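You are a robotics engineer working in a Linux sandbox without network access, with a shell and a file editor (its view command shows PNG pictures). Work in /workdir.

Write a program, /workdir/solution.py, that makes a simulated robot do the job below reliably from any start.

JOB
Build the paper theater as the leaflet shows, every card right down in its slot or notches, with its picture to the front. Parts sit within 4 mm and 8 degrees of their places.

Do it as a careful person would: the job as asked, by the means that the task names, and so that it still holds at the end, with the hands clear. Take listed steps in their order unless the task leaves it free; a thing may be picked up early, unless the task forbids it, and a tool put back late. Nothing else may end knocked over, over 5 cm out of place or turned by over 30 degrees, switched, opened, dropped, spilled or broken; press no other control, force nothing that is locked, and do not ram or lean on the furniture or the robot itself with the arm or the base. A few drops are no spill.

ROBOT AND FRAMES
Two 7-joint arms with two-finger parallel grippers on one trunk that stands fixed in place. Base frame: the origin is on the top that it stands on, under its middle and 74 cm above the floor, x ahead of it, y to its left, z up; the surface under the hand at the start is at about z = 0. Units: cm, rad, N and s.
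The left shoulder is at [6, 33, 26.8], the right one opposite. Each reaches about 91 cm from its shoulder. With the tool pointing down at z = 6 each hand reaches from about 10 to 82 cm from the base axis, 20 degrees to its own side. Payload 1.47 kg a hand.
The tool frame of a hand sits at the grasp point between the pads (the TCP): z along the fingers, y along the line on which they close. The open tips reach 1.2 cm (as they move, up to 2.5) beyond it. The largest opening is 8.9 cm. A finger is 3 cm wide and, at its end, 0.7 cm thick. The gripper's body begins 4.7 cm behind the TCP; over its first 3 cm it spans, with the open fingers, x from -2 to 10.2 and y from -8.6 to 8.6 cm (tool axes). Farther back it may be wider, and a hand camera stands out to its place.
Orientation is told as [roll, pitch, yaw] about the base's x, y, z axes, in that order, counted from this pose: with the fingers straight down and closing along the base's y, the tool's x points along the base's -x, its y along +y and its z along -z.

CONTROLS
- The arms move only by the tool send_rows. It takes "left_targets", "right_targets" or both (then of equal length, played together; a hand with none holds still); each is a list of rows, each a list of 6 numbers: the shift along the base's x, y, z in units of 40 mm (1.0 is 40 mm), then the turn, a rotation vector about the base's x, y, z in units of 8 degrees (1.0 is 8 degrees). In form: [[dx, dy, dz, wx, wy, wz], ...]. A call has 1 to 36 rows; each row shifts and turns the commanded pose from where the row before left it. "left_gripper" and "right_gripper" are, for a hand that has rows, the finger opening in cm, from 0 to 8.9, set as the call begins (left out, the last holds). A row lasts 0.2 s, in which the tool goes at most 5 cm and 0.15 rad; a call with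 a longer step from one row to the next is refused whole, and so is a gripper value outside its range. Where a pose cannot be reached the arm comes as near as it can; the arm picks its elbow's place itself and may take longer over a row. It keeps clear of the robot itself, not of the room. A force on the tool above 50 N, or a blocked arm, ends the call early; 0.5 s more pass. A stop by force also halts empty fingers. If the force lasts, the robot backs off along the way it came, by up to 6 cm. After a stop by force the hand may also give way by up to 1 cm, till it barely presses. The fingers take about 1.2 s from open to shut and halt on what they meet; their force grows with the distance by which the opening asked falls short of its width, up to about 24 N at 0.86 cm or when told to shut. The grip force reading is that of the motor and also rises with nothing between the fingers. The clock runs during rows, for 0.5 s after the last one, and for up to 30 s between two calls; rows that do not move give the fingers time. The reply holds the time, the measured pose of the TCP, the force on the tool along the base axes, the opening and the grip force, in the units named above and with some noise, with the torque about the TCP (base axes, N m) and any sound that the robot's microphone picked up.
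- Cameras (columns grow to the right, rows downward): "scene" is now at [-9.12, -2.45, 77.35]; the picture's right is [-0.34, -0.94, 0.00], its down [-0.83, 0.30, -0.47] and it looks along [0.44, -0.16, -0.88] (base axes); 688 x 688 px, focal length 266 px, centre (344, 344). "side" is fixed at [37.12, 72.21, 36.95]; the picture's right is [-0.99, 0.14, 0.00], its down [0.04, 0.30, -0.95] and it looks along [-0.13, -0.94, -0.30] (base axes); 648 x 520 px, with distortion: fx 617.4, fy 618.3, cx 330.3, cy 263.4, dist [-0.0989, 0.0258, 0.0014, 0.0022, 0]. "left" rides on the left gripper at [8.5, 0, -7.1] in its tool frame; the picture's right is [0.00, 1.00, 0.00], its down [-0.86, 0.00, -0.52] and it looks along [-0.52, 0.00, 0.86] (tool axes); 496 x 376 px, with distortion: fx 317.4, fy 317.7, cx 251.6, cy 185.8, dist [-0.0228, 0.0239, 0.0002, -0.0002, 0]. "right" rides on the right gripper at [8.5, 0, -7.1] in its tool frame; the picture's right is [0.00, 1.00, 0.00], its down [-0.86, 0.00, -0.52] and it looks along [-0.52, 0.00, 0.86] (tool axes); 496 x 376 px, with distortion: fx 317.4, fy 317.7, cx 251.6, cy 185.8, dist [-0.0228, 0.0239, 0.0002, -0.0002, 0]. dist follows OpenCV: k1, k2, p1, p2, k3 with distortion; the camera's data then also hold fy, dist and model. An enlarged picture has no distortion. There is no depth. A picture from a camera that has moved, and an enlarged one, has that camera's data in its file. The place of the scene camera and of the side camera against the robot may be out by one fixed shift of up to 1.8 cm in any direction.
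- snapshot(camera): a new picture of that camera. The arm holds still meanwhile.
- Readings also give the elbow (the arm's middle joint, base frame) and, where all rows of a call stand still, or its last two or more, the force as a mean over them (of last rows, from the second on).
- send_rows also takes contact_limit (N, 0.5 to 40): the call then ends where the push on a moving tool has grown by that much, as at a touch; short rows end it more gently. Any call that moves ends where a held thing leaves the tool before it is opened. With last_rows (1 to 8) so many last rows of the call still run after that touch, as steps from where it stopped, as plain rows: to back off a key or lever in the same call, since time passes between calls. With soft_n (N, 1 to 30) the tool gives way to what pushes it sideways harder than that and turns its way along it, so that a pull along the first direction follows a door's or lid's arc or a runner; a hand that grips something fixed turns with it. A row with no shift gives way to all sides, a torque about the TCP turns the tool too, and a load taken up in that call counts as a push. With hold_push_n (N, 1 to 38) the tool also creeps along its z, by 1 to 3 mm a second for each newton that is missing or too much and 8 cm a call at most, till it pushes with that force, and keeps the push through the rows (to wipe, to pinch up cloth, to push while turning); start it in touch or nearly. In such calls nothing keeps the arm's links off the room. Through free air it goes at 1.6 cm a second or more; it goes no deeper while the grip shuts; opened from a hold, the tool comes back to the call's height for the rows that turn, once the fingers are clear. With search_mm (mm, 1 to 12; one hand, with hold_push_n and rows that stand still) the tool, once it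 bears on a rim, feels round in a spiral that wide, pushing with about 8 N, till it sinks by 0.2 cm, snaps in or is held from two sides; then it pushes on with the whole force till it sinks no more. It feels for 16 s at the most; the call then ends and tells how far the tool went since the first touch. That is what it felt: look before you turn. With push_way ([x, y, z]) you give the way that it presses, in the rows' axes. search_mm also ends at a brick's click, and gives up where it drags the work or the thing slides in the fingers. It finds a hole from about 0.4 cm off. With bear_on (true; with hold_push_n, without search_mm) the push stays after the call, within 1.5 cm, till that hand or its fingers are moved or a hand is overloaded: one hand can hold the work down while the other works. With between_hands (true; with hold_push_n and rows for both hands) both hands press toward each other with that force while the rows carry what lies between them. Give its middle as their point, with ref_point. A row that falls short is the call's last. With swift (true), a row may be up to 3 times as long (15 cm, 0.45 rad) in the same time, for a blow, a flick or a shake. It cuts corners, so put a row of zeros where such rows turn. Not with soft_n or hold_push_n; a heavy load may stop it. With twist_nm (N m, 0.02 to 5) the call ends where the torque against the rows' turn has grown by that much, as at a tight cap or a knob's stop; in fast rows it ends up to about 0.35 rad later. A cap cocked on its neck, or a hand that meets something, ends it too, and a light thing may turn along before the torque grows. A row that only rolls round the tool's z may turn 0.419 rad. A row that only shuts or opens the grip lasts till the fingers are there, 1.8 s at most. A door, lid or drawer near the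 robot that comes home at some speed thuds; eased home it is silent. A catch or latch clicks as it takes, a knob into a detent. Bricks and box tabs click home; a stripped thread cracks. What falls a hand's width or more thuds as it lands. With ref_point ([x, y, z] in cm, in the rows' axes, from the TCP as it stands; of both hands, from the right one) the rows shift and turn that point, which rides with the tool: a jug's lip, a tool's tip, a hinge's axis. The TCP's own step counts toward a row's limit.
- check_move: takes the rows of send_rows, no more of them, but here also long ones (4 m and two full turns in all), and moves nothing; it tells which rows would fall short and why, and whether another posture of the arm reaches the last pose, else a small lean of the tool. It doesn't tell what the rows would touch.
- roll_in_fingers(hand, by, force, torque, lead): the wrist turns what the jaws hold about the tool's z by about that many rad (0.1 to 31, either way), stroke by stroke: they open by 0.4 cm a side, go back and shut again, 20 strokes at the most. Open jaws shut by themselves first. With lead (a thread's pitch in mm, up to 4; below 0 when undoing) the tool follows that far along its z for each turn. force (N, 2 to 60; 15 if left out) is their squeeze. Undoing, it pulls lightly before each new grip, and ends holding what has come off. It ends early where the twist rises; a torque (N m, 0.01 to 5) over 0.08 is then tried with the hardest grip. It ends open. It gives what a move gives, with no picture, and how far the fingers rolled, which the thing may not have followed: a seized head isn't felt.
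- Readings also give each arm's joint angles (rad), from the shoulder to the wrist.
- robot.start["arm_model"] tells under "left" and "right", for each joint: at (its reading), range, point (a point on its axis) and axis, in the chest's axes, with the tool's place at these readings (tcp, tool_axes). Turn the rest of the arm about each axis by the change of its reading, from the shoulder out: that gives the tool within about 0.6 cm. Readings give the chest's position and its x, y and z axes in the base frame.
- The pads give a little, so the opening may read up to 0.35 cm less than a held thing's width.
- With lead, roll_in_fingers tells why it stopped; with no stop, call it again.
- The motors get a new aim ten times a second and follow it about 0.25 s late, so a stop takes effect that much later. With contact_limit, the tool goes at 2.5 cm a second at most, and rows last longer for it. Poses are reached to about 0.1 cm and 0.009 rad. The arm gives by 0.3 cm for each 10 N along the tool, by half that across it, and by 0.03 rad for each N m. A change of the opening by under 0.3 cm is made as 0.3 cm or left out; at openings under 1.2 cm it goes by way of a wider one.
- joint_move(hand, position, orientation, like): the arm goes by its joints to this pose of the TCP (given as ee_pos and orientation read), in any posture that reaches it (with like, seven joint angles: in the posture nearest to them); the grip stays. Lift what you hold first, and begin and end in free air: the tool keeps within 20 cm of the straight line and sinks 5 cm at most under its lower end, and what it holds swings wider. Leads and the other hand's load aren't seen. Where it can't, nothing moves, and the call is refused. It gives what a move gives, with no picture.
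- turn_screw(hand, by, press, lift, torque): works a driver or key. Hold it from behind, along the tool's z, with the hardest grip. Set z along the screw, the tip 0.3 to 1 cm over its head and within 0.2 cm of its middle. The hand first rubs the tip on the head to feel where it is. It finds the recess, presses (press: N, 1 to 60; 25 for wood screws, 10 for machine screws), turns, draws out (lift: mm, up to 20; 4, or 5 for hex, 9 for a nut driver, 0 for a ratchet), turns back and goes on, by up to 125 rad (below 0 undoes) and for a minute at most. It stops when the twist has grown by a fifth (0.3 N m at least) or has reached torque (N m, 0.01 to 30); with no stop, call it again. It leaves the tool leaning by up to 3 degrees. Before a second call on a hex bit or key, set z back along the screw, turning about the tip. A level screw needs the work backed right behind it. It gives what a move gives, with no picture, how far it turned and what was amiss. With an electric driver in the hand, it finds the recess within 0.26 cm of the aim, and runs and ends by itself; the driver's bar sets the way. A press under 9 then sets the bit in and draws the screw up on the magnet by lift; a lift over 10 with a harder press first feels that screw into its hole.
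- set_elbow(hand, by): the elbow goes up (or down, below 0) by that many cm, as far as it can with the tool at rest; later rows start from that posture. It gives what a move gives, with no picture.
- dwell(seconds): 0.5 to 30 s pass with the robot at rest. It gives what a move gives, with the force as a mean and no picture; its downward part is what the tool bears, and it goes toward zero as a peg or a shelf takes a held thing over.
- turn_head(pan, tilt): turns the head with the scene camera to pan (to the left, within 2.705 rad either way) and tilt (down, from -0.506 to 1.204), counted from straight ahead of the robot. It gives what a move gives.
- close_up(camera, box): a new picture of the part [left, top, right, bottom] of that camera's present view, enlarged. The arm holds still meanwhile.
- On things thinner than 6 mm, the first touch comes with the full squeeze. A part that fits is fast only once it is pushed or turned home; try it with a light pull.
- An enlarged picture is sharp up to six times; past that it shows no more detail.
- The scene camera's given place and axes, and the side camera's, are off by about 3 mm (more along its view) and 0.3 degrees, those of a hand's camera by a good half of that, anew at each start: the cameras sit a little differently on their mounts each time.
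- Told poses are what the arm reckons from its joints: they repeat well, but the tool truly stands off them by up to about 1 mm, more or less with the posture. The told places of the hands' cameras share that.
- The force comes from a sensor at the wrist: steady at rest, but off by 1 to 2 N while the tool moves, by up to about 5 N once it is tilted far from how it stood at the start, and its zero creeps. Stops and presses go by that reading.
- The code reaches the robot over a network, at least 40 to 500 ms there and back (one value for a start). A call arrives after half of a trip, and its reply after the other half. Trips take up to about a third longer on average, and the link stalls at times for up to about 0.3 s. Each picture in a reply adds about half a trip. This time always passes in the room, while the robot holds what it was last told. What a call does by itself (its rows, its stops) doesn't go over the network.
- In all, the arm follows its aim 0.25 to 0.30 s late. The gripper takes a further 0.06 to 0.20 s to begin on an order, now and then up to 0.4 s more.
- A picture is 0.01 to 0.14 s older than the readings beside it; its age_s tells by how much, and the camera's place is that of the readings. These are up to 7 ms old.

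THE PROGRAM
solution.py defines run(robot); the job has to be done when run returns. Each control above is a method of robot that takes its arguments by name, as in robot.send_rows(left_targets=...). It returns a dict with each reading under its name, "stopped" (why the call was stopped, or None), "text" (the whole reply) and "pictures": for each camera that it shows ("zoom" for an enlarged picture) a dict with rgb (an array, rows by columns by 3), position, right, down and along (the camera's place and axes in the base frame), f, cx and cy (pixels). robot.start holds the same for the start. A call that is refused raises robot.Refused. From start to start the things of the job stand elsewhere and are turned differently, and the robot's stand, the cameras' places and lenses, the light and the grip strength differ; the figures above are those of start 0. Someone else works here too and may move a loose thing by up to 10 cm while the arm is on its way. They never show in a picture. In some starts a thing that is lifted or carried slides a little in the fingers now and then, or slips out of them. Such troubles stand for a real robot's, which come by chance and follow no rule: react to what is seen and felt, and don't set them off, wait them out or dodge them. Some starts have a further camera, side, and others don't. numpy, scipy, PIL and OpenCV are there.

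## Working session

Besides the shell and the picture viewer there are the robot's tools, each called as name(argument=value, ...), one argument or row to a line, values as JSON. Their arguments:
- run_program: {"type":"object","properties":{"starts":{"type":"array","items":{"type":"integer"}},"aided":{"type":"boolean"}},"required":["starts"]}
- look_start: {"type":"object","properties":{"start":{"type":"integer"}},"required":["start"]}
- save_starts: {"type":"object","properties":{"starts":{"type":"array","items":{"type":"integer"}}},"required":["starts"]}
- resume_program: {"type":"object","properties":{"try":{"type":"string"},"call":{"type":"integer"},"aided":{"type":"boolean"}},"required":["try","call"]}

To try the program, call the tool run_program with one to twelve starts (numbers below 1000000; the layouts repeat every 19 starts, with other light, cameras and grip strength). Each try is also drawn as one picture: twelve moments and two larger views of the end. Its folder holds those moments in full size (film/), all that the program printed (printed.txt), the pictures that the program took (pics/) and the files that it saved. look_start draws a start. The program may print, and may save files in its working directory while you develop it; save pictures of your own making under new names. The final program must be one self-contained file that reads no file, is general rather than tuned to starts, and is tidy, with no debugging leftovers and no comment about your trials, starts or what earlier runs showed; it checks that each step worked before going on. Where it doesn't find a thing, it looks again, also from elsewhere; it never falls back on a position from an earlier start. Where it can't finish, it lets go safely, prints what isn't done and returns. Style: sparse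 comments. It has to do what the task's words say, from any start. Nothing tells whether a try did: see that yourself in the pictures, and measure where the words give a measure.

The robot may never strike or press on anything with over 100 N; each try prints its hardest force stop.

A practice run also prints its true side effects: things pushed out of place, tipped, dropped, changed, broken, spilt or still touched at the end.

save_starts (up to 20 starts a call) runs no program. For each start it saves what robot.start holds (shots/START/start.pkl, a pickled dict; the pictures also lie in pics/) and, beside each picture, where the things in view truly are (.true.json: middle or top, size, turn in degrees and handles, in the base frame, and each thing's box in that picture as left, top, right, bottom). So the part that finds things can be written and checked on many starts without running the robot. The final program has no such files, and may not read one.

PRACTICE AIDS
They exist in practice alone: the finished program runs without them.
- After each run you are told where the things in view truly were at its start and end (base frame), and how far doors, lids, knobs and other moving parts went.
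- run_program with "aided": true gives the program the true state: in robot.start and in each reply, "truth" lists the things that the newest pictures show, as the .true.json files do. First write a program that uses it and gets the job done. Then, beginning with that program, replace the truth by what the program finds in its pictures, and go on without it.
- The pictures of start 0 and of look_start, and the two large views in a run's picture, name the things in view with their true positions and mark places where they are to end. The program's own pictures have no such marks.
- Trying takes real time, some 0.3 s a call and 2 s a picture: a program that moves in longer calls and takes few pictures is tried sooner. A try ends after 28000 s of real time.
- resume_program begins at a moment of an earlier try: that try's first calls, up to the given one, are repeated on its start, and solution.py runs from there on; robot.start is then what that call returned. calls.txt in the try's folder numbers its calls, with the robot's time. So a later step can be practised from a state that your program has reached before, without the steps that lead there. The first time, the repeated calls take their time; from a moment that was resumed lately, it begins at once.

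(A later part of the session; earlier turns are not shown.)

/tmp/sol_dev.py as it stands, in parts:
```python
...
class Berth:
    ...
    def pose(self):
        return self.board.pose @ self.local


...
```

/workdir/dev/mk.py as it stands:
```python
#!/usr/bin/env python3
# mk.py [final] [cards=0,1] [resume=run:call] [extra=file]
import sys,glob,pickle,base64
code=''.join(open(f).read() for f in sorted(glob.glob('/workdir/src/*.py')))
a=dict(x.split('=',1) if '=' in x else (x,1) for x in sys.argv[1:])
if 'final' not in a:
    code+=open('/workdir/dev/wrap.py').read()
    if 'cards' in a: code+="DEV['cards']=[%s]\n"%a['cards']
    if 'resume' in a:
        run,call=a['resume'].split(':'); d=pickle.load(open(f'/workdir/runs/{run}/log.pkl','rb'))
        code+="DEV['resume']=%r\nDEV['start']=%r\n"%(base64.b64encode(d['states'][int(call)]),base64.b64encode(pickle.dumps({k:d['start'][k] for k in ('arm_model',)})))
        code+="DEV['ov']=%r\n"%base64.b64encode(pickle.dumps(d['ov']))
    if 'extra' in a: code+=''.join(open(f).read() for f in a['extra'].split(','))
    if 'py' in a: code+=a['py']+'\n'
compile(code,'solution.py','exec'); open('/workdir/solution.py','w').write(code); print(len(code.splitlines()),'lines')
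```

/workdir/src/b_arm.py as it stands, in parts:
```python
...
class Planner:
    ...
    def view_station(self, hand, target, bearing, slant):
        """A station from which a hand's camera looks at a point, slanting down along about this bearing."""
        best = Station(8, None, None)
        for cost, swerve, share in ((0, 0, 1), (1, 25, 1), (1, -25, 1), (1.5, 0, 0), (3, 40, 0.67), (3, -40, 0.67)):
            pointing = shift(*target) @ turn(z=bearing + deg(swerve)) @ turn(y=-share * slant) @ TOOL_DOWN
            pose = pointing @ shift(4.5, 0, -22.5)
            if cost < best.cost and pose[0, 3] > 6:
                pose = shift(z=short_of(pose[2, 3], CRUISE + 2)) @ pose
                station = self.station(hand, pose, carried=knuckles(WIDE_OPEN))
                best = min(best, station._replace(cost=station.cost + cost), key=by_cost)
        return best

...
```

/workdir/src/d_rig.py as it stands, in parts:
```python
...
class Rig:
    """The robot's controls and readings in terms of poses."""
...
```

View /tmp/m.png

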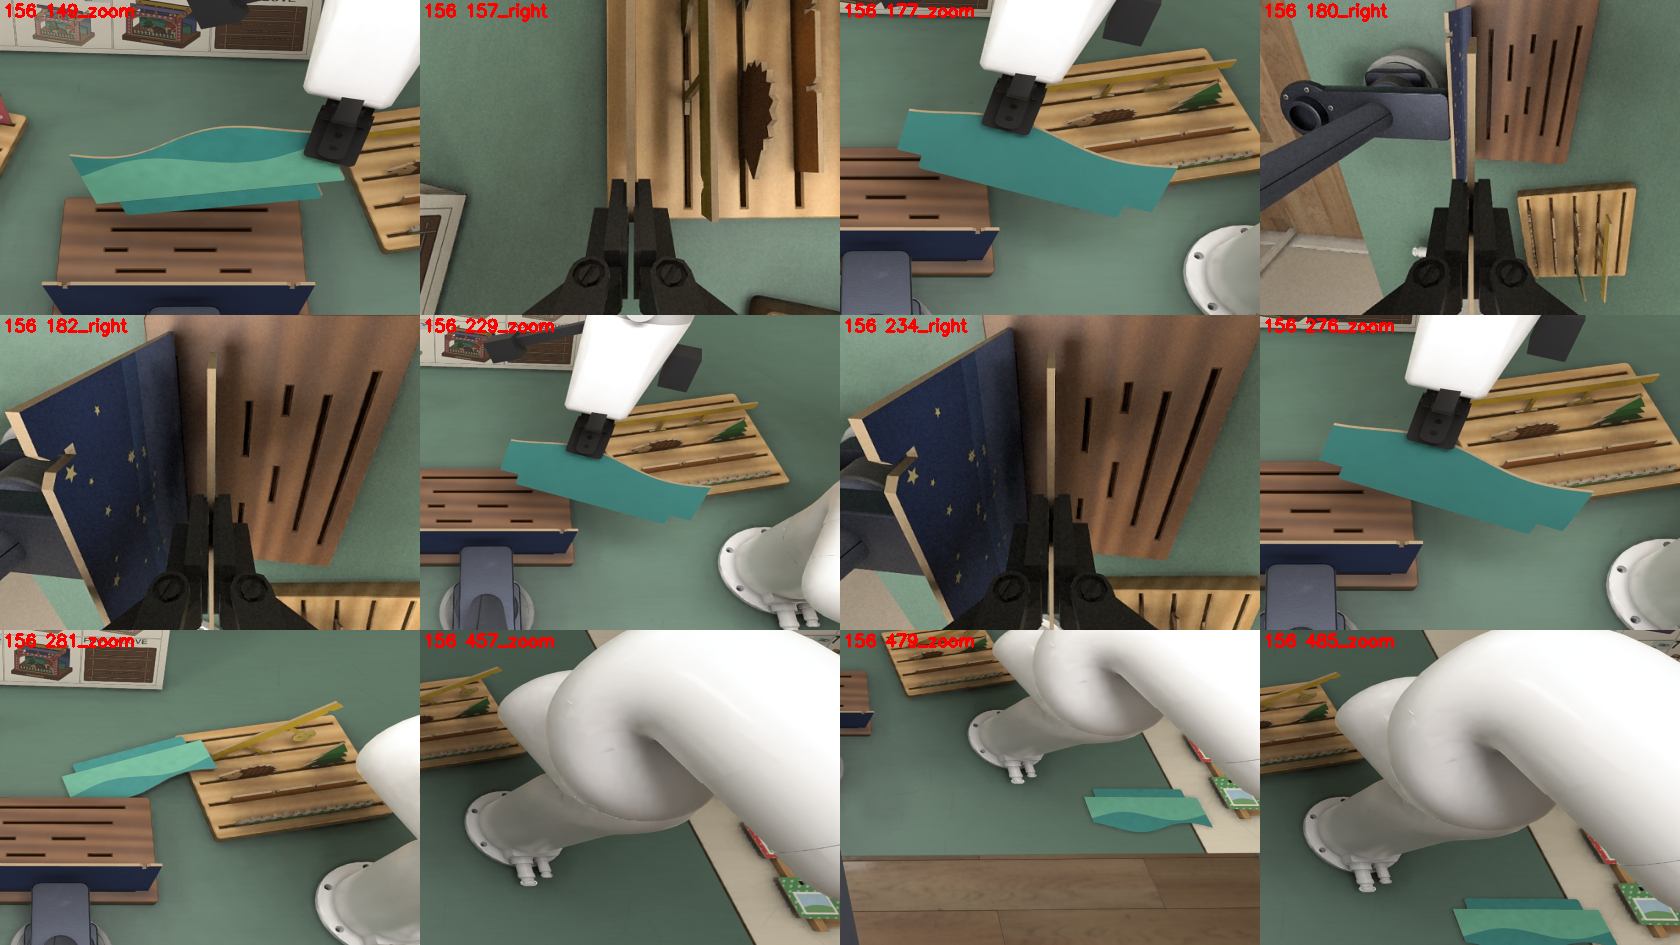

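```bash
cd /workdir && for f in runs/0[456]*/log.txt; do e=$(grep -m1 "^  edge" $f); [ -n "$e" ] && echo -n "$(basename $(dirname $f) | sed 's/.*start//'):${e##* } "; done; echo; for r in $(ls -d runs/*start{4,42,80,99,118,137} 2>/dev/null | tail -8); do [ -f $r/log.txt ] && { echo "## $r"; awk '/^== hill/{p=1} /^== pine/{p=0} p' $r/log.txt | grep -v "look (" | cut -c1-150 | head -24; }; done 2>/dev/null | tail -90
```

```text
73:-5.10 74:-5.08 75:-5.41 76:-5.07 77:-5.44 78:-5.17 103:-5.04 104:-5.28 105:-5.37 106:-5.21 107:-10.19 108:-4.99 109:-5.27 110:-5.32 111:-5.24 112:-5.20 113:-5.32 114:-5.20 115:-5.27 116:-5.21 117:-5.29 118:-15.13 119:-5.16 120:-5.14 
## runs/029_start4
== hill #102 t188 left cost 9.6 lean -36 u -9.7
   STOP #113 send_rows stopped in row 5 (left hand): the held thing left the tool; the commanded pose is now the measured one
    #113 line STOP z14.37 err [ 0.03 -0.02 -5.15] [-2.  1.  4.] F [2.6, -0.2, -2.1] 0.0 None
   ! #113 advance: Trouble the card has slipped out of the fingers
>> recover hill #113 t217
  #123 verdict n3 r1.01 l0.14 c(31.5 27.8 4.2) n[ 0.97 -0.23  0.04] up[-0.05 -0.03  1.  ] mid [31.5 28.   4.5] T[31.5, 28.0, 4.3] y-104 t0
  #130 verdict n5 r0.84 l0.07 c(31.5 27.9 4.4) n[ 0.97 -0.23 -0.02] up[ 0.01 -0.04  1.  ] mid [31.6 28.   4.7] T[31.5, 28.0, 4.3] y-104 t0
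  #140 verdict n8 r0.97 l0.21 c(31.4 27.8 4.1) n[ 0.97 -0.24  0.01] up[-0.02 -0.02  1.  ] mid [31.5 28.   4.4] T[31.5, 28.0, 4.3] y-104 t0
  berth holder of the stage arch (-1.44 3.60 0.00°) True
== hill #140 t271 left cost 9.6 lean -36 u -9.7
  #147 shut True 0.29 [2.2, -0.3, -1.7]
  #152 show q0.97 d [0.085 0.09 ] -0.03° raw [0.09 0.09]
    #158 line ok   z1.54 err [-0.01 -0.02 -0.11] [ 1.  6. -3.] F [2.8, -0.3, -2.4] 0.29 3.5
    #159 line STOP z0.57 err [-0.02 -0.03  0.37] [ 2. -2. -4.] F [2.0, 0.3, -1.4] 0.29 8
  fed 0.07
== hill #162 t331 right cost 10.5 lean 30 u 9.7
  #171 shut True 0.29 [0.5, 0.8, -0.8]
  #178 show q0.97 d [-0.145 -0.038] 0.04° raw [-0.14 -0.04]
    #186 line STOP z2.00 err [ 0.01 -0.    0.35] [ 2. -1. -0.] F [0.2, -1.1, 0.0] 0.29 3.5
    #188 line ok   z1.70 err [-0.02  0.01  0.04] [-0. -1.  1.] F [1.1, -0.4, 0.0] 0.29 3.5
    #189 line ok   z0.44 err [ 0.01 -0.07  0.24] [-3.  0.  0.] F [-0.1, -1.6, 4.6] 0.29 8
  fed -0.06
== hill #192 t401 right cost 8.8 lean 0 u 2.4
  #199 shut True 0.29 [0.3, -0.2, -0.2]
## runs/037_start42
== hill #71 t156 left cost 9.6 lean -36 u -9.7
  #85 show q0.98 d [-0.062  0.   ] -0.23° raw [-0.16  0.01]
    #91 line ok   z1.76 err [0.   0.05 0.11] [-3. -3.  1.] F [-0.3, 0.1, 0.3] 0.27 3.5
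    #92 line ok   z0.59 err [0.07 0.   0.39] [ -6. -15.  -2.] F [-1.5, -0.1, 6.7] 0.27 8
  fed 0.09
== hill #95 t217 right cost 10.5 lean 30 u 9.7
  #111 show q1.00 d [ 0.021 -0.   ] -0.13° raw [ 0.05 -0.05]
    #119 line ok   z1.64 err [ 0.01  0.07 -0.  ] [ 0. -4. -2.] F [-0.5, -0.1, 0.1] 0.27 3.5
    #120 line STOP z0.59 err [-0.04  0.    0.39] [-2. 10. -1.] F [-0.8, 0.1, 0.6] 0.27 8
  fed 0.09
== hill #123 t287 right cost 8.7 lean 0 u 2.4
  #135 show q0.95 d [0.03 0.  ] 0.49° raw [0.08 0.03]
    #141 line ok   z2.28 err [-0.   -0.04  0.04] [-3. -1.  2.] F [-0.9, 0.2, 0.6] 0.27 3.5
    #142 line ok   z1.87 err [-0.   -0.    0.12] [-0.  1. -0.] F [-0.2, -1.2, 3.5] 0.27 8
  fed 0.12
  press with right yaw 90 cost 3.6
    #150 line STOP z10.62 err [ 0.05  0.   -0.57] [-1. -4.  2.] F [-0.1, -0.4, 0.9] 0.0 4
  pressed -0.03
## runs/066_start118
== hill #71 t167 left cost 9.6 lean -36 u -9.7
  #85 show q0.97 d [ 0.092 -0.002] 0.10° raw [0.04 0.23]
    #91 line ok   z1.68 err [0.02 0.   0.03] [ 1. -1. -1.] F [0.0, 1.7, -0.5] 0.29 3.5
    #92 line ok   z0.55 err [0.02 0.02 0.35] [ -3. -10.  -1.] F [-1.3, 1.2, 5.5] 0.29 8
  fed 0.05
== hill #95 t232 right cost 10.5 lean 30 u 9.7
  #111 show q1.00 d [-0.117 -0.07 ] -0.09° raw [0.01 0.18]
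    #119 line ok   z1.58 err [-0.03  0.05 -0.07] [-3.  1.  0.] F [-0.2, -0.1, -0.2] 0.29 3.5
    #120 line STOP z0.57 err [-0.03  0.03  0.37] [-4. 13. -1.] F [-0.5, -0.1, 0.7] 0.29 8
  fed 0.07
== hill #123 t304 right cost 8.8 lean 0 u 2.4
  #135 show q0.93 d [ 0.058 -0.06 ] -0.10° raw [0.04 0.21]
    #141 line ok   z2.26 err [-0.05  0.02  0.  ] [1. 0. 3.] F [-0.3, 0.3, 0.3] 0.29 3.5
    #142 line ok   z1.82 err [ 0.01 -0.02  0.07] [-0. -2.  1.] F [-0.4, 0.5, 0.8] 0.29 8
  fed 0.07
  press with right yaw 90 lean -0 tip [2.2 0.  7.5] cost 3.6
    #150 line STOP z10.61 err [ 0.02 -0.01 -0.56] [ 0. -3.  3.] F [-0.2, -0.1, 0.5] 0.0 4
  pressed
## runs/067_start118
## runs/068_start118
```

```bash
cd /workdir && sed -n '/^class Hunt/,$p' src/c_vision2.py
```

```text
class Hunt:
    """The search for a card round a place: its sightings vote in a grid for what is inside, outside and on it."""

    def __init__(self, card, middle, boards, overview):
        self.card, self.middle, self.boards, self.sightings = card, middle, boards, []
        self.centre = card.centre
        self.corner = np.r_[np.subtract(middle[:2], GRID[:2] * CELL / 2), -2 * CELL]
        indices = np.indices(GRID, np.float32).reshape(3, -1, GRID[2]).transpose(1, 2, 0)
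        self.cells = (indices + 0.5) * CELL + self.corner
        self.votes = np.zeros((3, *self.cells.shape[:2]), np.float32)
        self.free = ~overview.shows_things_at(self.cells)
        self.solid = self.cells[..., 2] < -CELL / 2
        for board in boards:
            local = apply(inverse(board.pose), self.cells)
            self.solid |= ((np.abs(local[..., :2]) < np.subtract(board.half_size, 0.3)).all(-1)
                           & (local[..., 2] < board.top - 0.3) & ~over_slots(board, local, 0.55))
        rim, outward = outline_samples(card.loops, 0.2)
        ring = upright(rim + 0.6 * outward)
        ring = ring[norm(ring[:, None] - upright(rim)).min(1) > 0.5]
        self.probes = np.vstack([spread_over(points, 60) for points in (card.inside, ring, upright(rim))]) - self.centre

    def add(self, sighting):
        self.sightings.append(sighting)
        strange = sighting.strange
        if self.card.is_like_wood:
            on_wood = (sighting.kinds > 0) & (sighting.kinds < SLOT_KIND)
            strange = np.where(on_wood, np.maximum(strange, 0.15 * strange), strange)
        in_sight, strange, edgy = sighting.at(self.cells, strange, sighting.edgy)
        bare = -np.maximum(strange, 0) - 0.7 * np.maximum(edgy, 0)
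        self.votes += (in_sight & self.free) * np.array([strange, bare, edgy])

    def guesses(self, random, count):
        """Poses of the card's middle: anyhow where the votes are, flat on any top, and along the slots."""
        poses = np.tile(np.eye(4), (3, count, 1, 1))
        anyhow, flat, slotted = poses
        inside = (self.votes[0] * ~self.solid).reshape(GRID)
        weights = np.maximum(inside - np.maximum(uniform_filter(inside, 21), 0), 0.01).ravel().astype(float) ** 3
        a, b, c = self.cells.reshape(-1, 3)[random.choice(len(weights), (3, count), p=weights / weights.sum())]
        normal = np.cross(b - a, c - a) + random.normal(size=(count, 3))
        across = np.cross(normal, random.normal(size=(count, 3)))
        for column, axis in enumerate((across, normal, np.cross(across, normal))):
            anyhow[:, :3, column] = axis / norm(axis)[:, None]
        anyhow[:, :3, 3] = a - (anyhow[:, :3, :3] @ self.probes[random.integers(60, size=count), :, None])[..., 0]
        angles = np.stack([random.choice([-1, 1], count) * np.pi / 2, random.uniform(-np.pi, np.pi, count)], 1)
        flat[:, :3, :3] = Rotation.from_euler("xz", angles).as_matrix()
        flat[:, :3, 3] = anyhow[:, :3, 3]
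        flat[:count // 2, :2, 3] = self.corner[:2] + CELL * GRID[:2] * random.uniform(0.15, 0.85, (count // 2, 2))
        flat[:, 2, 3] = top_under(self.boards, flat[:, :3, 3]) + HALF_THICK
        slots = np.array([board.pose @ shift(u, v, board.top - 1.4)
                          for board in self.boards for u, v, _ in board.slots])
        angles = np.stack([random.uniform(-np.pi, np.pi, count) * random.integers(2, size=count),
                           random.integers(2, size=count) * np.pi], 1)
        slotted[:, :3, :3] = Rotation.from_euler("yz", angles).as_matrix()
        slotted[:, 0, 3] = random.uniform(-9, 9, count)
        slotted[:, 2, 3] = -(slotted[:, 2, :3] @ self.probes[120:].T).min(1)
        slotted[:] = slots[random.integers(len(slots), size=count)] @ slotted
        return poses

    def scores(self, votes, poses):
        poses = (shift(*-self.corner) @ poses).astype(np.float32) / CELL
        cells = poses[:, :3, :3] @ np.float32(self.probes.T) + poses[:, :3, 3:]
        x, y, z = (np.clip(cells[:, axis].astype(np.int32), 0, GRID[axis] - 1) for axis in range(3))
        return votes[np.repeat([0, 1, 2], 60), x, y, z].sum(1) / 60

    def candidates(self):
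        """The best guesses of each sort climb the votes by random steps; yields those that end unlike each other."""
        random = np.random.default_rng(len(self.sightings))
        sharp = self.votes / len(self.sightings)
        sharp[0] -= 2 * self.solid + 0.008 * norm(self.cells[..., :2] - self.middle[:2])
        sharp = sharp.reshape(3, *GRID)[:, 1:-1, 1:-1, :-1]
        sharp = np.pad(sharp, ((0, 0), (1, 1), (1, 1), (0, 1)), constant_values=-0.3)
        soft = gaussian_filter(sharp, (0, 0.9, 0.9, 0.9))
        arms = np.sqrt(np.sum(self.probes ** 2, 1).mean() - np.mean(self.probes ** 2, 0)) + 0.5
        for poses, freedom in zip(self.guesses(random, 50000), (np.ones(6), IN_PLANE, IN_PLANE)):
            scores = np.concatenate([self.scores(soft, part) for part in np.array_split(poses, 12)])
            for votes, kept, rounds, step in ((soft, 2000, 20, 0.7), (soft, 400, 40, 0.4), (sharp, 80, 100, 0.2)):
                poses = poses[self.unlike(poses, scores, kept, 0.6 + step)]
                scores = self.scores(votes, poses)
                for _ in range(rounds):
                    size = (len(poses), 6)
                    moves = random.normal(size=size) * random.integers(2, size=size) * step * freedom
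                    steps = np.tile(np.eye(4), (len(poses), 1, 1))
                    steps[:, :3, :3] = Rotation.from_rotvec(moves[:, 3:] / arms).as_matrix()
                    steps[:, :3, 3] = moves[:, :3]
                    tried = poses @ steps
                    new = self.scores(votes, tried)
                    poses[new > scores], scores = tried[new > scores], np.maximum(new, scores)
            for best in {*self.unlike(poses, scores, 6, 0.8), *self.unlike(poses, scores, 10, 3)}:
                yield poses[best] @ shift(*-self.centre), scores[best]

    def unlike(self, poses, scores, count, apart):
        """The best poses, without those that are close to a better one."""
        order = np.argsort(-scores)[:4 * count + 200]
        marks = (poses[order, :3] @ np.insert(self.probes[120::15], 3, 1, axis=1).T).reshape(len(order), -1)
        pairs = KDTree(marks).query_pairs(2 * apart, output_type="ndarray")
        return np.delete(order, pairs.max(1))[:count]

    def fitted(self, pose, prior):
        """Fits the card's edges in all the sightings at once."""
        middle = CARD_PLANE @ shift(self.centre[0], self.centre[2])
        plane, total = pose @ middle, np.zeros(6)
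        for reach in (0.7, 0.5, 0.35, 0.25, 0.18):
            rows, offs, shown, telling = [np.zeros((0, 6))], [[]], [np.zeros(0, bool)], [[]]
            for sighting in self.sightings:
                eye = sighting.view.eye(plane)
                edges = card_edges(self.card, sighting.view.eye(plane @ inverse(middle) @ CARD_PLANE))
                edges = edges._replace(points=edges.points - (self.centre[0], self.centre[2], 0))
                edges = chosen(edges, sighting.at(apply(plane, edges.points[None]))[0][0])
                if abs(eye[2]) > 0.2 * norm(eye) and len(edges.points):
                    seen, off, shows = nearest_edges(sighting.view, plane, edges, None, reach)
                    lever = levers(seen, eye)
                    rows.append(lever / norm(lever[:, :3])[:, None])
                    offs.append(off / norm(lever[:, :3]))
                    shown.append(shows)
                    if len(off):
                        near_face = seen.points[:, 2] * eye[2] > 0
                        telling.append(near_face * sighting.at(apply(plane, seen.points[None]), sighting.plain)[1][0])
            rows, offs, shown = np.vstack(rows), np.concatenate(offs), np.concatenate(shown)
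            move = robust_solve(rows[shown], offs[shown], 0.3 * reach, prior, total)
            total += move
            plane = plane @ nudge(move)
        telling = np.concatenate(telling)
        good = telling @ (shown & (np.abs(offs - rows @ move) < 0.09))
        return Fit(plane @ inverse(middle), good / (telling.sum() + 25), good)

    def fits(self):
        """The candidates, fitted freely and, where they lie low, flat on what is under them, with their ranks."""
        for guess, score in self.candidates():
            pose, quality, _ = self.fitted(guess, (0.5, 0.5, 0.5, 0.1, 0.1, 0.1))
            yield quality + score / 3, pose
            centre, normal = apply(pose, self.centre), pose[:3, 1] * np.sign(pose[2, 1])
            level = top_under(self.boards, centre) + HALF_THICK
            if normal[2] > 0.85 and abs(centre[2] - level) < 1.2:
                righting = np.cross(normal, (0, 0, 1)) / np.sinc(math.acos(min(normal[2], 1)) / np.pi)
                flat = shift(*centre[:2], level) @ turn(*righting) @ shift(*-centre) @ pose
                pose, quality, _ = self.fitted(flat, (0.5, 0.5, 1e-4, 1e-5, 1e-5, 0.1))
                if top_under(self.boards, apply(pose, self.card.inside)).max() < level:
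                    yield quality + score / 3 + 0.08, pose

    def unsteadiness(self, pose, props):
        """From 0 to 1, by how far the card's middle lies outside of the places where something bears it."""
        points = apply(pose, self.card.points)
        borne = np.minimum(points[:, 2] - top_under(self.boards, points), props.query(points)[0] - 0.2) < 0.55
        if not borne.any():
            return 1
        hull = cv2.convexHull(np.float32(points[borne, :2]))
        return np.clip(-cv2.pointPolygonTest(hull, apply(pose, self.centre)[:2].tolist(), True) - 0.8, 0, 1)

    def verdict(self, standing, doubted):
        """The likeliest pose, its rank and its lead; an unsteady pose, or one that came to nothing, ranks lower."""
        props = KDTree(np.vstack([(0, 0, 0)] + [apply(card.berth.pose, card.points) for card in standing]))
        ranked = []
        for rank, pose in self.fits():
            doubts = sum(self.card.mismatch(pose, other) < 0.3 for other in doubted)
            ranked.append((rank - 0.2 * self.unsteadiness(pose, props) - 0.08 * doubts, pose))
        rank, pose = max(ranked, key=lambda item: item[0])
        rival = max([other_rank for other_rank, other in ranked if self.card.mismatch(pose, other) > 1.5], default=0)
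        return pose, rank, rank - rival


def top_under(boards, points):
    """The height of the board or table under points."""
    return np.max([board.top * (np.abs(apply(inverse(board.pose), points)[..., :2]) < board.half_size).all(-1)
                   for board in boards], 0)
```

```bash
cd /workdir && export OMP_NUM_THREADS=1 && python3 - <<'E'
import sys; sys.path.insert(0,'dev'); from ed import *
sub('b_arm.py','if cost < best.cost and pose[0, 3] > 6:','if cost < best.cost and pose[0, 3] > min(6, target[0] + 7.5):')
E
cat > /tmp/stop.py <<'E'
_call = Rig.call
def call(self, control, **k):
    if PX.n > 195 and control != 'close_up': raise RuntimeError('enough')
    return _call(self, control, **k)
Rig.call = call
E
python3 dev/mk.py cards=0,1 extra=/tmp/stop.py
```

```text
2778 lines
```

run_program(
  starts=[156],
  aided=true,
)

```text
start 156: the program ran to its end; ended at 410 s after 197 calls; force stops 0; side effects: theater hills is still touched; picture: runs/075_start156/film.png
truly, at the start (base frame, cm): theater base middle [14.4, 0.3, 1.1], turned 89.0 degrees; night sky card middle [33.5, -24.6, 7.5], turned -79.0 degrees; hill card middle [31.1, 26.7, 4.3], turned -104.0 degrees; pine tree card middle [27.1, -31.1, 5.2], turned -79.0 degrees; cottage card middle [23.1, 24.6, 4.4], turned -104.0 degrees; hedgehog card middle [25.3, -21.7, 3.2], turned -79.0 degrees; toadstool card middle [25.4, 33.3, 3.6], turned -104.0 degrees; fence card middle [19.1, -27.3, 2.4], turned -79.0 degrees; stage arch middle [34.8, 25.7, 7.5], turned -104.0 degrees; notched rail middle [20.6, 29.3, 2.2], turned -104.0 degrees; notched rail middle [22.6, -26.6, 2.2], turned -79.0 degrees; moon hanger middle [29.7, -25.3, 4.0], turned -79.0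 degrees; cloud hanger middle [27.6, 27.5, 3.3], turned -104.0 degrees; leaflet middle [53.6, 6.9, 13.3], turned -93.0 degrees; black dauber middle [35.3, 48.5, 3.9], turned -105.0 degrees; pink dauber middle [35.3, 55.5, 3.9], turned -65.0 degrees
truly, at the end (base frame, cm): theater base middle [14.4, 0.3, 1.1], turned 89.0 degrees; night sky card middle [8.4, 0.5, 7.7], turned 89.0 degrees; hill card middle [11.4, 0.6, 6.4], turned 89.0 degrees; pine tree card middle [27.1, -31.1, 5.2], turned -79.0 degrees; cottage card middle [23.1, 24.6, 4.4], turned -104.0 degrees; hedgehog card middle [25.3, -21.7, 3.2], turned -79.0 degrees; toadstool card middle [25.4, 33.3, 3.6], turned -104.0 degrees; fence card middle [19.1, -27.3, 2.4], turned -79.0 degrees; stage arch middle [34.9, 25.7, 7.5], turned -104.0 degrees; notched rail middle [20.6, 29.3, 2.2], turned -104.0 degrees; notched rail middle [22.6, -26.6, 2.2], turned -79.0 degrees; moon hanger middle [29.7, -25.3, 4.0], turned -79.0 degrees; cloud hanger middle [27.6, 27.5, 3.3], turned -104.0 degrees; card holder middle [27.6, 27.5, 0.9], turned -104.0 degrees; card holder middle [26.1, -26.0, 0.9], turned -79.0 degrees; leaflet middle [53.6, 6.9, 13.3], turned -93.0 degrees
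Traceback (most recent call last): TRUTH bad=11: night 0.10 0.00 0.00 y-0 t0 | BAD hill 0.25 -0 END t410 calls 197 pics 46 cpu 52
```

```bash
cd /workdir; grep -v "look (" runs/075_start156/log.txt | tail -90 | cut -c1-220
```

```text
    #100 line ok   z1.66 err [-0.01  0.04  0.01] [-3. -1. -1.] F [1.2, -0.8, 0.8] 0.29 3.5
    #101 line STOP z0.60 err [-0.02  0.02  0.4 ] [ -4. -13.  -3.] F [1.2, -0.7, 1.2] 0.32 8
  fed 0.10
== hill #104 t225 right cost 10.5 lean 30 u 9.7
  #120 show q1.00 d [-0.006 -0.333] -2.02° raw [ 0.07 -0.3 ]
    #128 line ok   z1.57 err [-0.02 -0.01 -0.08] [ 0. -3. -0.] F [0.2, 0.1, -0.4] 0.29 3.5
    #129 line STOP z0.74 err [-0.04  0.01  0.54] [-3. 12.  2.] F [0.3, 0.2, 1.2] 0.29 8
  fed 0.24
== hill #132 t290 right cost 8.8 lean -0 u 2.4
  #144 show q0.97 d [ 0.564 -0.397] -3.97° raw [ 0.53 -0.38]
    #150 line STOP z2.66 err [-0.   -0.06  0.42] [-6. -6. -3.] F [0.3, 0.2, 0.4] 0.29 3.5
    #151 line STOP z2.74 err [-0.02 -0.08  0.5 ] [-6.  3. -5.] F [0.4, -0.2, 0.2] 0.29 3.5
    #154 line ok   z2.27 err [-0.    0.01  0.01] [ 3. -6. -3.] F [0.1, 0.2, -0.3] 0.29 3.5
    #155 line STOP z2.16 err [ 0.01 -0.01  0.4 ] [3. 8. 0.] F [0.3, -0.1, 0.7] 0.29 8
    #156 line ok   z2.09 err [ 0.06 -0.16  0.35] [1. 3. 3.] F [1.4, -0.5, 6.4] 0.29 8
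    #159 line STOP z2.73 err [-0.08 -0.03  0.49] [2. 1. 5.] F [0.3, 0.2, 0.1] 0.29 3.5
    #160 line STOP z2.72 err [-0.07 -0.05  0.49] [2. 1. 5.] F [0.3, 0.1, 0.0] 0.29 3.5
    #163 line STOP z2.45 err [ 0.01 -0.    0.2 ] [ 3. -1. -4.] F [0.4, 0.0, -0.3] 0.29 3.5
    #164 line STOP z2.44 err [ 0.01 -0.01  0.19] [ 3. -1. -4.] F [0.3, -0.1, 0.0] 0.29 3.5
    #167 line STOP z2.69 err [ 0.02 -0.05  0.46] [-6.  0.  4.] F [0.3, 0.0, 0.1] 0.29 3.5
    #168 line STOP z2.67 err [ 0.01 -0.05  0.44] [-6.  0.  4.] F [0.2, 0.0, -0.1] 0.29 3.5
    #171 line STOP z2.65 err [0.01 0.01 0.38] [ 2. -2. -4.] F [0.4, 0.2, 0.3] 0.29 3.5
    #172 line STOP z2.63 err [-0.05 -0.01  0.36] [ 4. -4. -4.] F [0.2, 0.2, 0.4] 0.29 3.5
    #175 line STOP z2.63 err [0.01 0.05 0.41] [-4. -6.  4.] F [0.2, 0.0, 0.3] 0.29 3.5
    #176 line STOP z2.63 err [0.04 0.03 0.41] [-4. -6.  4.] F [0.2, 0.1, 0.3] 0.29 3.5
    #179 line STOP z2.49 err [-0.01  0.03  0.22] [ 4.  1. -4.] F [0.1, 0.2, 0.2] 0.29 3.5
    #180 line STOP z2.51 err [0.02 0.07 0.25] [ 5.  0. -5.] F [0.2, 0.1, 0.8] 0.29 3.5
    #183 line STOP z2.63 err [ 0.09 -0.04  0.41] [-5. -7.  5.] F [0.1, 0.0, 0.4] 0.29 3.5
    #184 line STOP z2.64 err [ 0.13 -0.01  0.41] [-5. -7.  5.] F [0.2, -0.2, 0.4] 0.29 3.5
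   ! #185 feed_in: Trouble the card does not go in
  #189 show q0.93 d [ 0.591 -0.438] -4.05° raw [ 0.54 -0.4 ]
    #195 line STOP z2.65 err [ 0.03 -0.06  0.42] [-1.  2. -1.] F [-0.1, -0.1, 0.4] 0.29 3.5
    #196 line STOP z2.64 err [ 0.04 -0.06  0.4 ] [-1.  0. -2.] F [0.0, 0.2, 0.2] 0.29 3.5
   ! #196 feed_in: RuntimeError enough
Traceback (most recent call last):
  File "solution.py", line 2762, in run
    try: _run(PX)
         ~~~~^^^^
  File "solution.py", line 2578, in run
    builder.build()
    ~~~~~~~~~~~~~^^
  File "solution.py", line 2559, in build
    (self.put_right if is_jolted else self.bring_home)(card)
    ~~~~~~~~~~~~~~~~~~~~~~~~~~~~~~~~~~~~~~~~~~~~~~~~~~^^^^^^
  File "solution.py", line 2531, in bring_home
    self.persist(self.advance, card)
    ~~~~~~~~~~~~^^^^^^^^^^^^^^^^^^^^
  File "solution.py", line 2502, in persist
    if step(*arguments):
       ~~~~^^^^^^^^^^^^
  File "solution.py", line 2751, in advance
    r = _advance(self, card)
  File "solution.py", line 2614, in f
    try: r = orig(self, *a, **k)
             ~~~~^^^^^^^^^^^^^^^
  File "solution.py", line 2482, in advance
    self.put_down(card)
    ~~~~~~~~~~~~~^^^^^^
  File "solution.py", line 2396, in put_down
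    self.place(landing)
    ~~~~~~~~~~^^^^^^^^^
  File "solution.py", line 2343, in place
    above = early + self.feed_in(berth, berth.pose @ release, early)
                    ~~~~~~~~~~~~^^^^^^^^^^^^^^^^^^^^^^^^^^^^^^^^^^^^
  File "solution.py", line 2614, in f
    try: r = orig(self, *a, **k)
             ~~~~^^^^^^^^^^^^^^^
  File "solution.py", line 2329, in feed_in
    self.rig.rise(self.hand, max(rim + 1.1 + slant[2, 3] - above, 0.5), 0.5)
    ~~~~~~~~~~~~~^^^^^^^^^^^^^^^^^^^^^^^^^^^^^^^^^^^^^^^^^^^^^^^^^^^^^^^^^^^
  File "solution.py", line 1839, in rise
    self.follow(hand, [(0, 0, by)], pace)
    ~~~~~~~~~~~^^^^^^^^^^^^^^^^^^^^^^^^^^
  File "solution.py", line 1836, in follow
    self.line(hand, poses[first:first + 8], pace)
    ~~~~~~~~~^^^^^^^^^^^^^^^^^^^^^^^^^^^^^^^^^^^^
  File "solution.py", line 2666, in line
    r = _line(self, hand, poses, pace, limit, rest)
  File "solution.py", line 1810, in line
    if not self.rows(hand, rows + [np.zeros(6)] * rest, contact_limit=limit):
           ~~~~~~~~~^^^^^^^^^^^^^^^^^^^^^^^^^^^^^^^^^^^^^^^^^^^^^^^^^^^^^^^^
  File "solution.py", line 1785, in rows
    if self.call("send_rows", **options)["stopped"]:
       ~~~~~~~~~^^^^^^^^^^^^^^^^^^^^^^^^
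  File "solution.py", line 2776, in call
    if PX.n > 195 and control != 'close_up': raise RuntimeError('enough')
                                             ^^^^^^^^^^^^^^^^^^^^^^^^^^^^
RuntimeError: enough
TRUTH bad=11: night 0.10 0.00 0.00 y-0 t0 | BAD hill 0.25 -0.60 1.95 y-0 t7 | BAD pine -26.58 -14.43 -0.15 y-168 t0 | BAD cottage 21.04 -9.49 -0.15 y167 t0 | BAD hedgehog -20.61 -10.07 -0.20 y-168 t0 | BAD toadstool 27.5
END t410 calls 197 pics 46 cpu 52
```

```bash
cd /workdir; cp solution.py /tmp/devbuild.py; cp runs/074_start156/solution.py solution.py; diff -r src bak/src_v18; wc -l src/*; grep -n "def " src/e_job.py
```

```text
diff -r src/b_arm.py bak/src_v18/b_arm.py
272c272
<             if cost < best.cost and pose[0, 3] > min(6, target[0] + 7.5):
---
>             if cost < best.cost and pose[0, 3] > 6:
   333 src/a_kit.py
   360 src/b_arm.py
   377 src/c_vision.py
   291 src/c_vision2.py
   382 src/c_vision3.py
   128 src/d_rig.py
   711 src/e_job.py
  2582 total
8:    def __init__(self, robot):
16:    def load(self, hand):
22:    def note_place(self, card, pose):
25:    def check_grip(self):
31:    def clear_upward(self, hand):
37:    def swing(self, hand, posture, halvings=2):
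47:    def travel(self, hand, posture):
60:    def park(self, *hands):
65:    def go(self, hand, station):
69:    def descend(self, hand, pose, plumb=0.4):
93:    def __init__(self, robot):
99:    def standing(self):
102:    def cards_on(self, board):
105:    def own_view(self, hand):
114:    def head_view(self, points, hand):
120:    def table_view(self, points):
125:    def search(self, view, board):
146:    def is_known_by_its_cards(view, fit, cards):
153:    def lookouts(self, near):
168:    def find(self, *boards):
178:    def find_again(self, board):
185:    def check_boards(self):
194:    def look(self, hand, board):
205:    def calibrate_mount(self, hand):
226:    def base_from_head(self):
237:    def calibrate(self, hand):
247:    def sighting(self, view, middle, viewer=None):
253:    def survey(self):
259:    def nearer_hand(self, place):
262:    def hand_sightings(self, hand, aim, bearings, slant=15):
274:    def astray(self):
296:    def hunt(self, card, middle, doubted):
312:    def locate(self, card, tried):
340:    def __init__(self, card):
350:    def __init__(self, robot):
354:    def shut_on(self, card, hand, hold, opening):
364:    def lift(self, way_out):
371:    def pick(self, card):
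394:    def show(self):
415:    def tool_for(self, pose):
418:    def height_above(self, pose):
422:    def slant(self, berth):
429:    def push(self, path, limit, goal, enough):
439:    def feed_in(self, berth, goal, early):
463:    def place(self, landing):
479:    def press_home(self, card):
505:    def lay_down(self):
517:    def put_down(self, card):
529:    def berth_at(self, card, pose):
544:    def seize(self, card, grasp, way_out):
561:    def drag(self, slide):
575:    def recover(self, card):
599:    def advance(self, card):
621:    def persist(self, step, *arguments):
642:    def prepare(self):
650:    def take_down(self, card):
658:    def bring_home(self, card):
662:    def put_right(self, card):
678:    def inspect(self):
683:    def build(self):
694:    def withdraw(self):
704:def run(robot):
```

```bash
cd /workdir; sed -n 336,530p src/e_job.py
```

```text
class Record:
    """What has been tried with the card at hand."""

    def __init__(self, card):
        self.plans, self.tools, self.poses = [], [], []
        self.misses = self.dead_ends = self.vain_hunts = 0
        self.presses = max(card.jolts - 1, 0)
        self.origin = card.rests[0]


class Builder(Surveyor):
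    """Takes each card to its place."""

    def __init__(self, robot):
        super().__init__(robot)
        self.plan = self.tried = None

    def shut_on(self, card, hand, hold, opening):
        """Shuts the fingers; tells whether they hold a card, which may still be askew between them."""
        self.rig.fingers(hand, 0)
        if not 0.12 < self.rig.opening(hand) < max(0.7, opening - 0.8):
            self.rig.fingers(hand, opening)
            return False
        self.hand, self.card, self.hold = hand, card, hold
        self.tried.misses, card.stance = 0, np.eye(4)
        return True

    def lift(self, way_out):
        self.rig.follow(self.hand, way_out, 0.4)
        self.check_grip()
        self.card.berth = None
        self.clear_upward(self.hand)
        self.check_grip()

    def pick(self, card):
        self.plan = plan = self.planner.plan(card, self.tried.plans)
        hand, berth = plan.hand, card.berth
        self.rig.fingers(hand, pick_opening(card))
        self.go(hand, plan.pick)
        self.look(hand, berth.board)
        self.tried.origin, self.trail = berth, []
        self.note_place(card, berth.pose)
        fingers_in = card.height - apply(inverse(plan.hold), corners(hand_boxes(0)[0]))[:, 2].min()
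        try:
            self.descend(hand, berth.pose @ shift(z=fingers_in + 1) @ inverse(plan.hold))
            self.look(hand, berth.board)
            self.descend(hand, berth.pose @ inverse(plan.hold), fingers_in + 0.6)
            if not self.shut_on(card, hand, plan.hold, pick_opening(card)):
                raise Trouble("the fingers did not close on the card")
        except (Moved, OutOfReach):
            raise
        except Trouble:
            self.tried.plans.append(plan)
            card.berth = None
            raise
        self.lift([(0, 0, berth.depth + 0.7)])

    def show(self):
        """Holds the card up to the head camera, if need be both ways round, to see how it sits in the fingers."""
        hand, card = self.hand, self.card
        ends = [self.rig.joints(hand)] + ([self.plan.landing.station.posture] if self.plan.landing.berth else [])
        margin = 7 if self.tried.misses % 2 else 3.5
        around = corners((-card.half_width - margin, card.half_width + margin, 0, 0, -margin, card.height + margin))
        stations = self.planner.show_stations(hand, self.load(hand))
        for station in sorted(stations, key=lambda station: norm(station.posture - ends).sum()):
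            self.go(hand, station)
            self.rig.pause(hand)
            self.check_grip()
            tool = self.rig.tool(hand)
            view = self.head_view(apply(tool @ self.hold, around), hand)
            tool = fit_finger(view, tool)
            fit = fit_held(view.behind(hand_solids(tool, 0.3)), card, tool, self.hold)
            if fit.quality > (0.68 if self.tried.misses > 1 else 0.76):
                self.hold = inverse(tool) @ fit.pose
                card.facing_known = True
                return
        raise Trouble("the head camera does not make out the card in the fingers")

    def tool_for(self, pose):
        return pose @ inverse(self.hold)

    def height_above(self, pose):
        """How far the held card is above a pose."""
        return (inverse(pose) @ self.rig.tool(self.hand) @ self.hold)[2, 3]

    def slant(self, berth):
        """How a card leans as it enters: a long foot goes in by one corner, and the slot guides the rest."""
        if not berth.is_slot or self.card.half_foot < 5:
            return np.eye(4)
        corner = math.copysign(self.card.half_foot, apply(inverse(self.hold), (1, 0, 0))[0])
        return shift(corner) @ turn(y=0.4 / corner) @ shift(-corner)

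    def push(self, path, limit, goal, enough):
        """Pushes the card along a path, again after a stop while that gains ground; gives its height above a goal."""
        above = np.inf
        while True:
            through = self.rig.line(self.hand, [self.tool_for(pose) for pose in path], 0.12, limit)
            self.check_grip()
            before, above, path = above, self.height_above(goal), path[-1:]
            if through or not enough < above < before - 0.05:
                return above

    def feed_in(self, berth, goal, early):
        """Pushes the card to a goal; where it lands on a rim, lifts it and tries a little aside."""
        slant, rim = self.slant(berth), berth.depth - early
        inward, entry = (0.1 if early else 0.35) * np.sign(slant[2, 0]), max(rim - 0.55, 0.1)
        felt_rim = rim
        for aside in SLOT_TRIES if berth.is_slot else NOTCH_TRIES:
            aim = goal @ shift(*aside)
            path = [aim @ shift(inward, 0, rim + 0.6) @ slant, aim @ shift(z=0 if early else -0.3)]
            if any(aside):
                self.descend(self.hand, shift(z=0.2) @ self.tool_for(path[0]), 0.3)
            if inward:
                corner = self.push([path[0], aim @ shift(inward, 0, entry) @ slant], 3.5, goal @ slant, entry + 0.15)
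                path[:1] = aim @ shift(z=entry) @ slant, aim @ shift(z=max(rim - 0.9, 0))
            if not inward or corner < rim - 0.2:
                above = self.push(path, 8, goal, 0.15 if early else 0.25)
                if above < min(0.7, felt_rim - 0.25):
                    return above
                felt_rim = np.clip(above, felt_rim, rim + 0.12)
            above = self.height_above(goal)
            self.rig.rise(self.hand, max(rim + 1.1 + slant[2, 3] - above, 0.5), 0.5)
            if above > rim + slant[2, 3] + 0.45:
                raise Trouble("the card has slid in the fingers")
        raise Trouble("the card does not go in")

    def place(self, landing):
        hand, card, berth, release = self.hand, self.card, landing.berth, landing.release
        self.go(hand, landing.station)
        self.rig.pause(hand)
        self.check_grip()
        self.look(hand, berth.board)
        early = release[2, 3]
        self.descend(hand, self.tool_for(berth.pose @ release @ shift(z=berth.depth - early + 1.2) @ self.slant(berth)))
        self.look(hand, berth.board)
        above = early + self.feed_in(berth, berth.pose @ release, early)
        self.rig.fingers(hand, RELEASE_OPENING)
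        pushed_squarely = abs(inverse(self.hold)[0, 3]) < 5
        card.berth, card.home, self.card = berth, berth in card.seats and abs(above) < 0.25 and pushed_squarely, None
        self.rig.rise(hand, 3, 0.6)
        self.clear_upward(hand)

    def press_home(self, card):
        """Presses on a card's top with shut fingertips, and feels whether it is right down."""
        hand, tool, station = self.planner.press_plan(card, {hand: self.rig.joints(hand) for hand in HANDS})
        self.rig.fingers(hand, 0)
        self.go(hand, station)
        self.look(hand, card.berth.board)
        self.tried.presses += 1
        touching, tip = card.berth.pose @ tool, apply(tool, (0, 0, TIP))
        cocked, card.stance = card.berth.pose[:3, :3] @ (apply(card.stance, tip) - tip), np.eye(4)
        self.rig.line(hand, [shift(*cocked[:2], card.berth.depth + 0.6) @ touching], 0.5, 5, rest=1)
        if norm(cocked[:2]) > 0.1:
            # Friction would lock a cocked card, unless the fingertips go along with its top.
            self.rig.line(hand, [shift(*cocked) @ shift(z=0.1) @ touching, touching], 0.12, 6)
        for force in (4, 10):
            self.rig.line(hand, [shift(z=-0.6) @ touching], 0.12, force)
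            above = self.rig.tool(hand)[2, 3] - touching[2, 3]
            if above < 0.2:
                break
        self.rig.rise(hand, 2, 0.6)
        self.clear_upward(hand)
        if abs(above) > SEATED:
            self.note_place(card, card.berth.pose)
            card.berth = None
            raise Trouble("the card is not right down in its place")
        card.home = True

    def lay_down(self):
        """Lays the held card flat on the table."""
        hand, terrain = self.hand, Terrain(self.boards, self.standing(), [self.overview])
        station = laying_station(self.planner, terrain, self.card, hand, self.hold)
        self.go(hand, station)
        self.rig.line(hand, [station.low], 0.5, 4)
        self.check_grip()
        self.rig.fingers(hand, 3)
        self.card = None
        self.rig.line(hand, [self.rig.aim[hand] @ shift(z=-7)], 1)
        self.clear_upward(hand)

    def put_down(self, card):
        """Sets the held card in its seat; if it does not go in as it is held, in a holder, or else on the table."""
        seats = card.seats if self.tried.misses < 2 else []
        rests = card.rests if self.tried.misses < 4 else []
        landing = self.planner.landing(card, self.hand, self.hold, seats, rests)
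        if landing.berth is not self.plan.landing.berth:
            self.tried.plans.append(self.plan)
        if landing.berth:
            self.place(landing)
        else:
            self.lay_down()

    def berth_at(self, card, pose):
        """The seat or the holder's slot in which a card stands upright at this pose, if any."""
```

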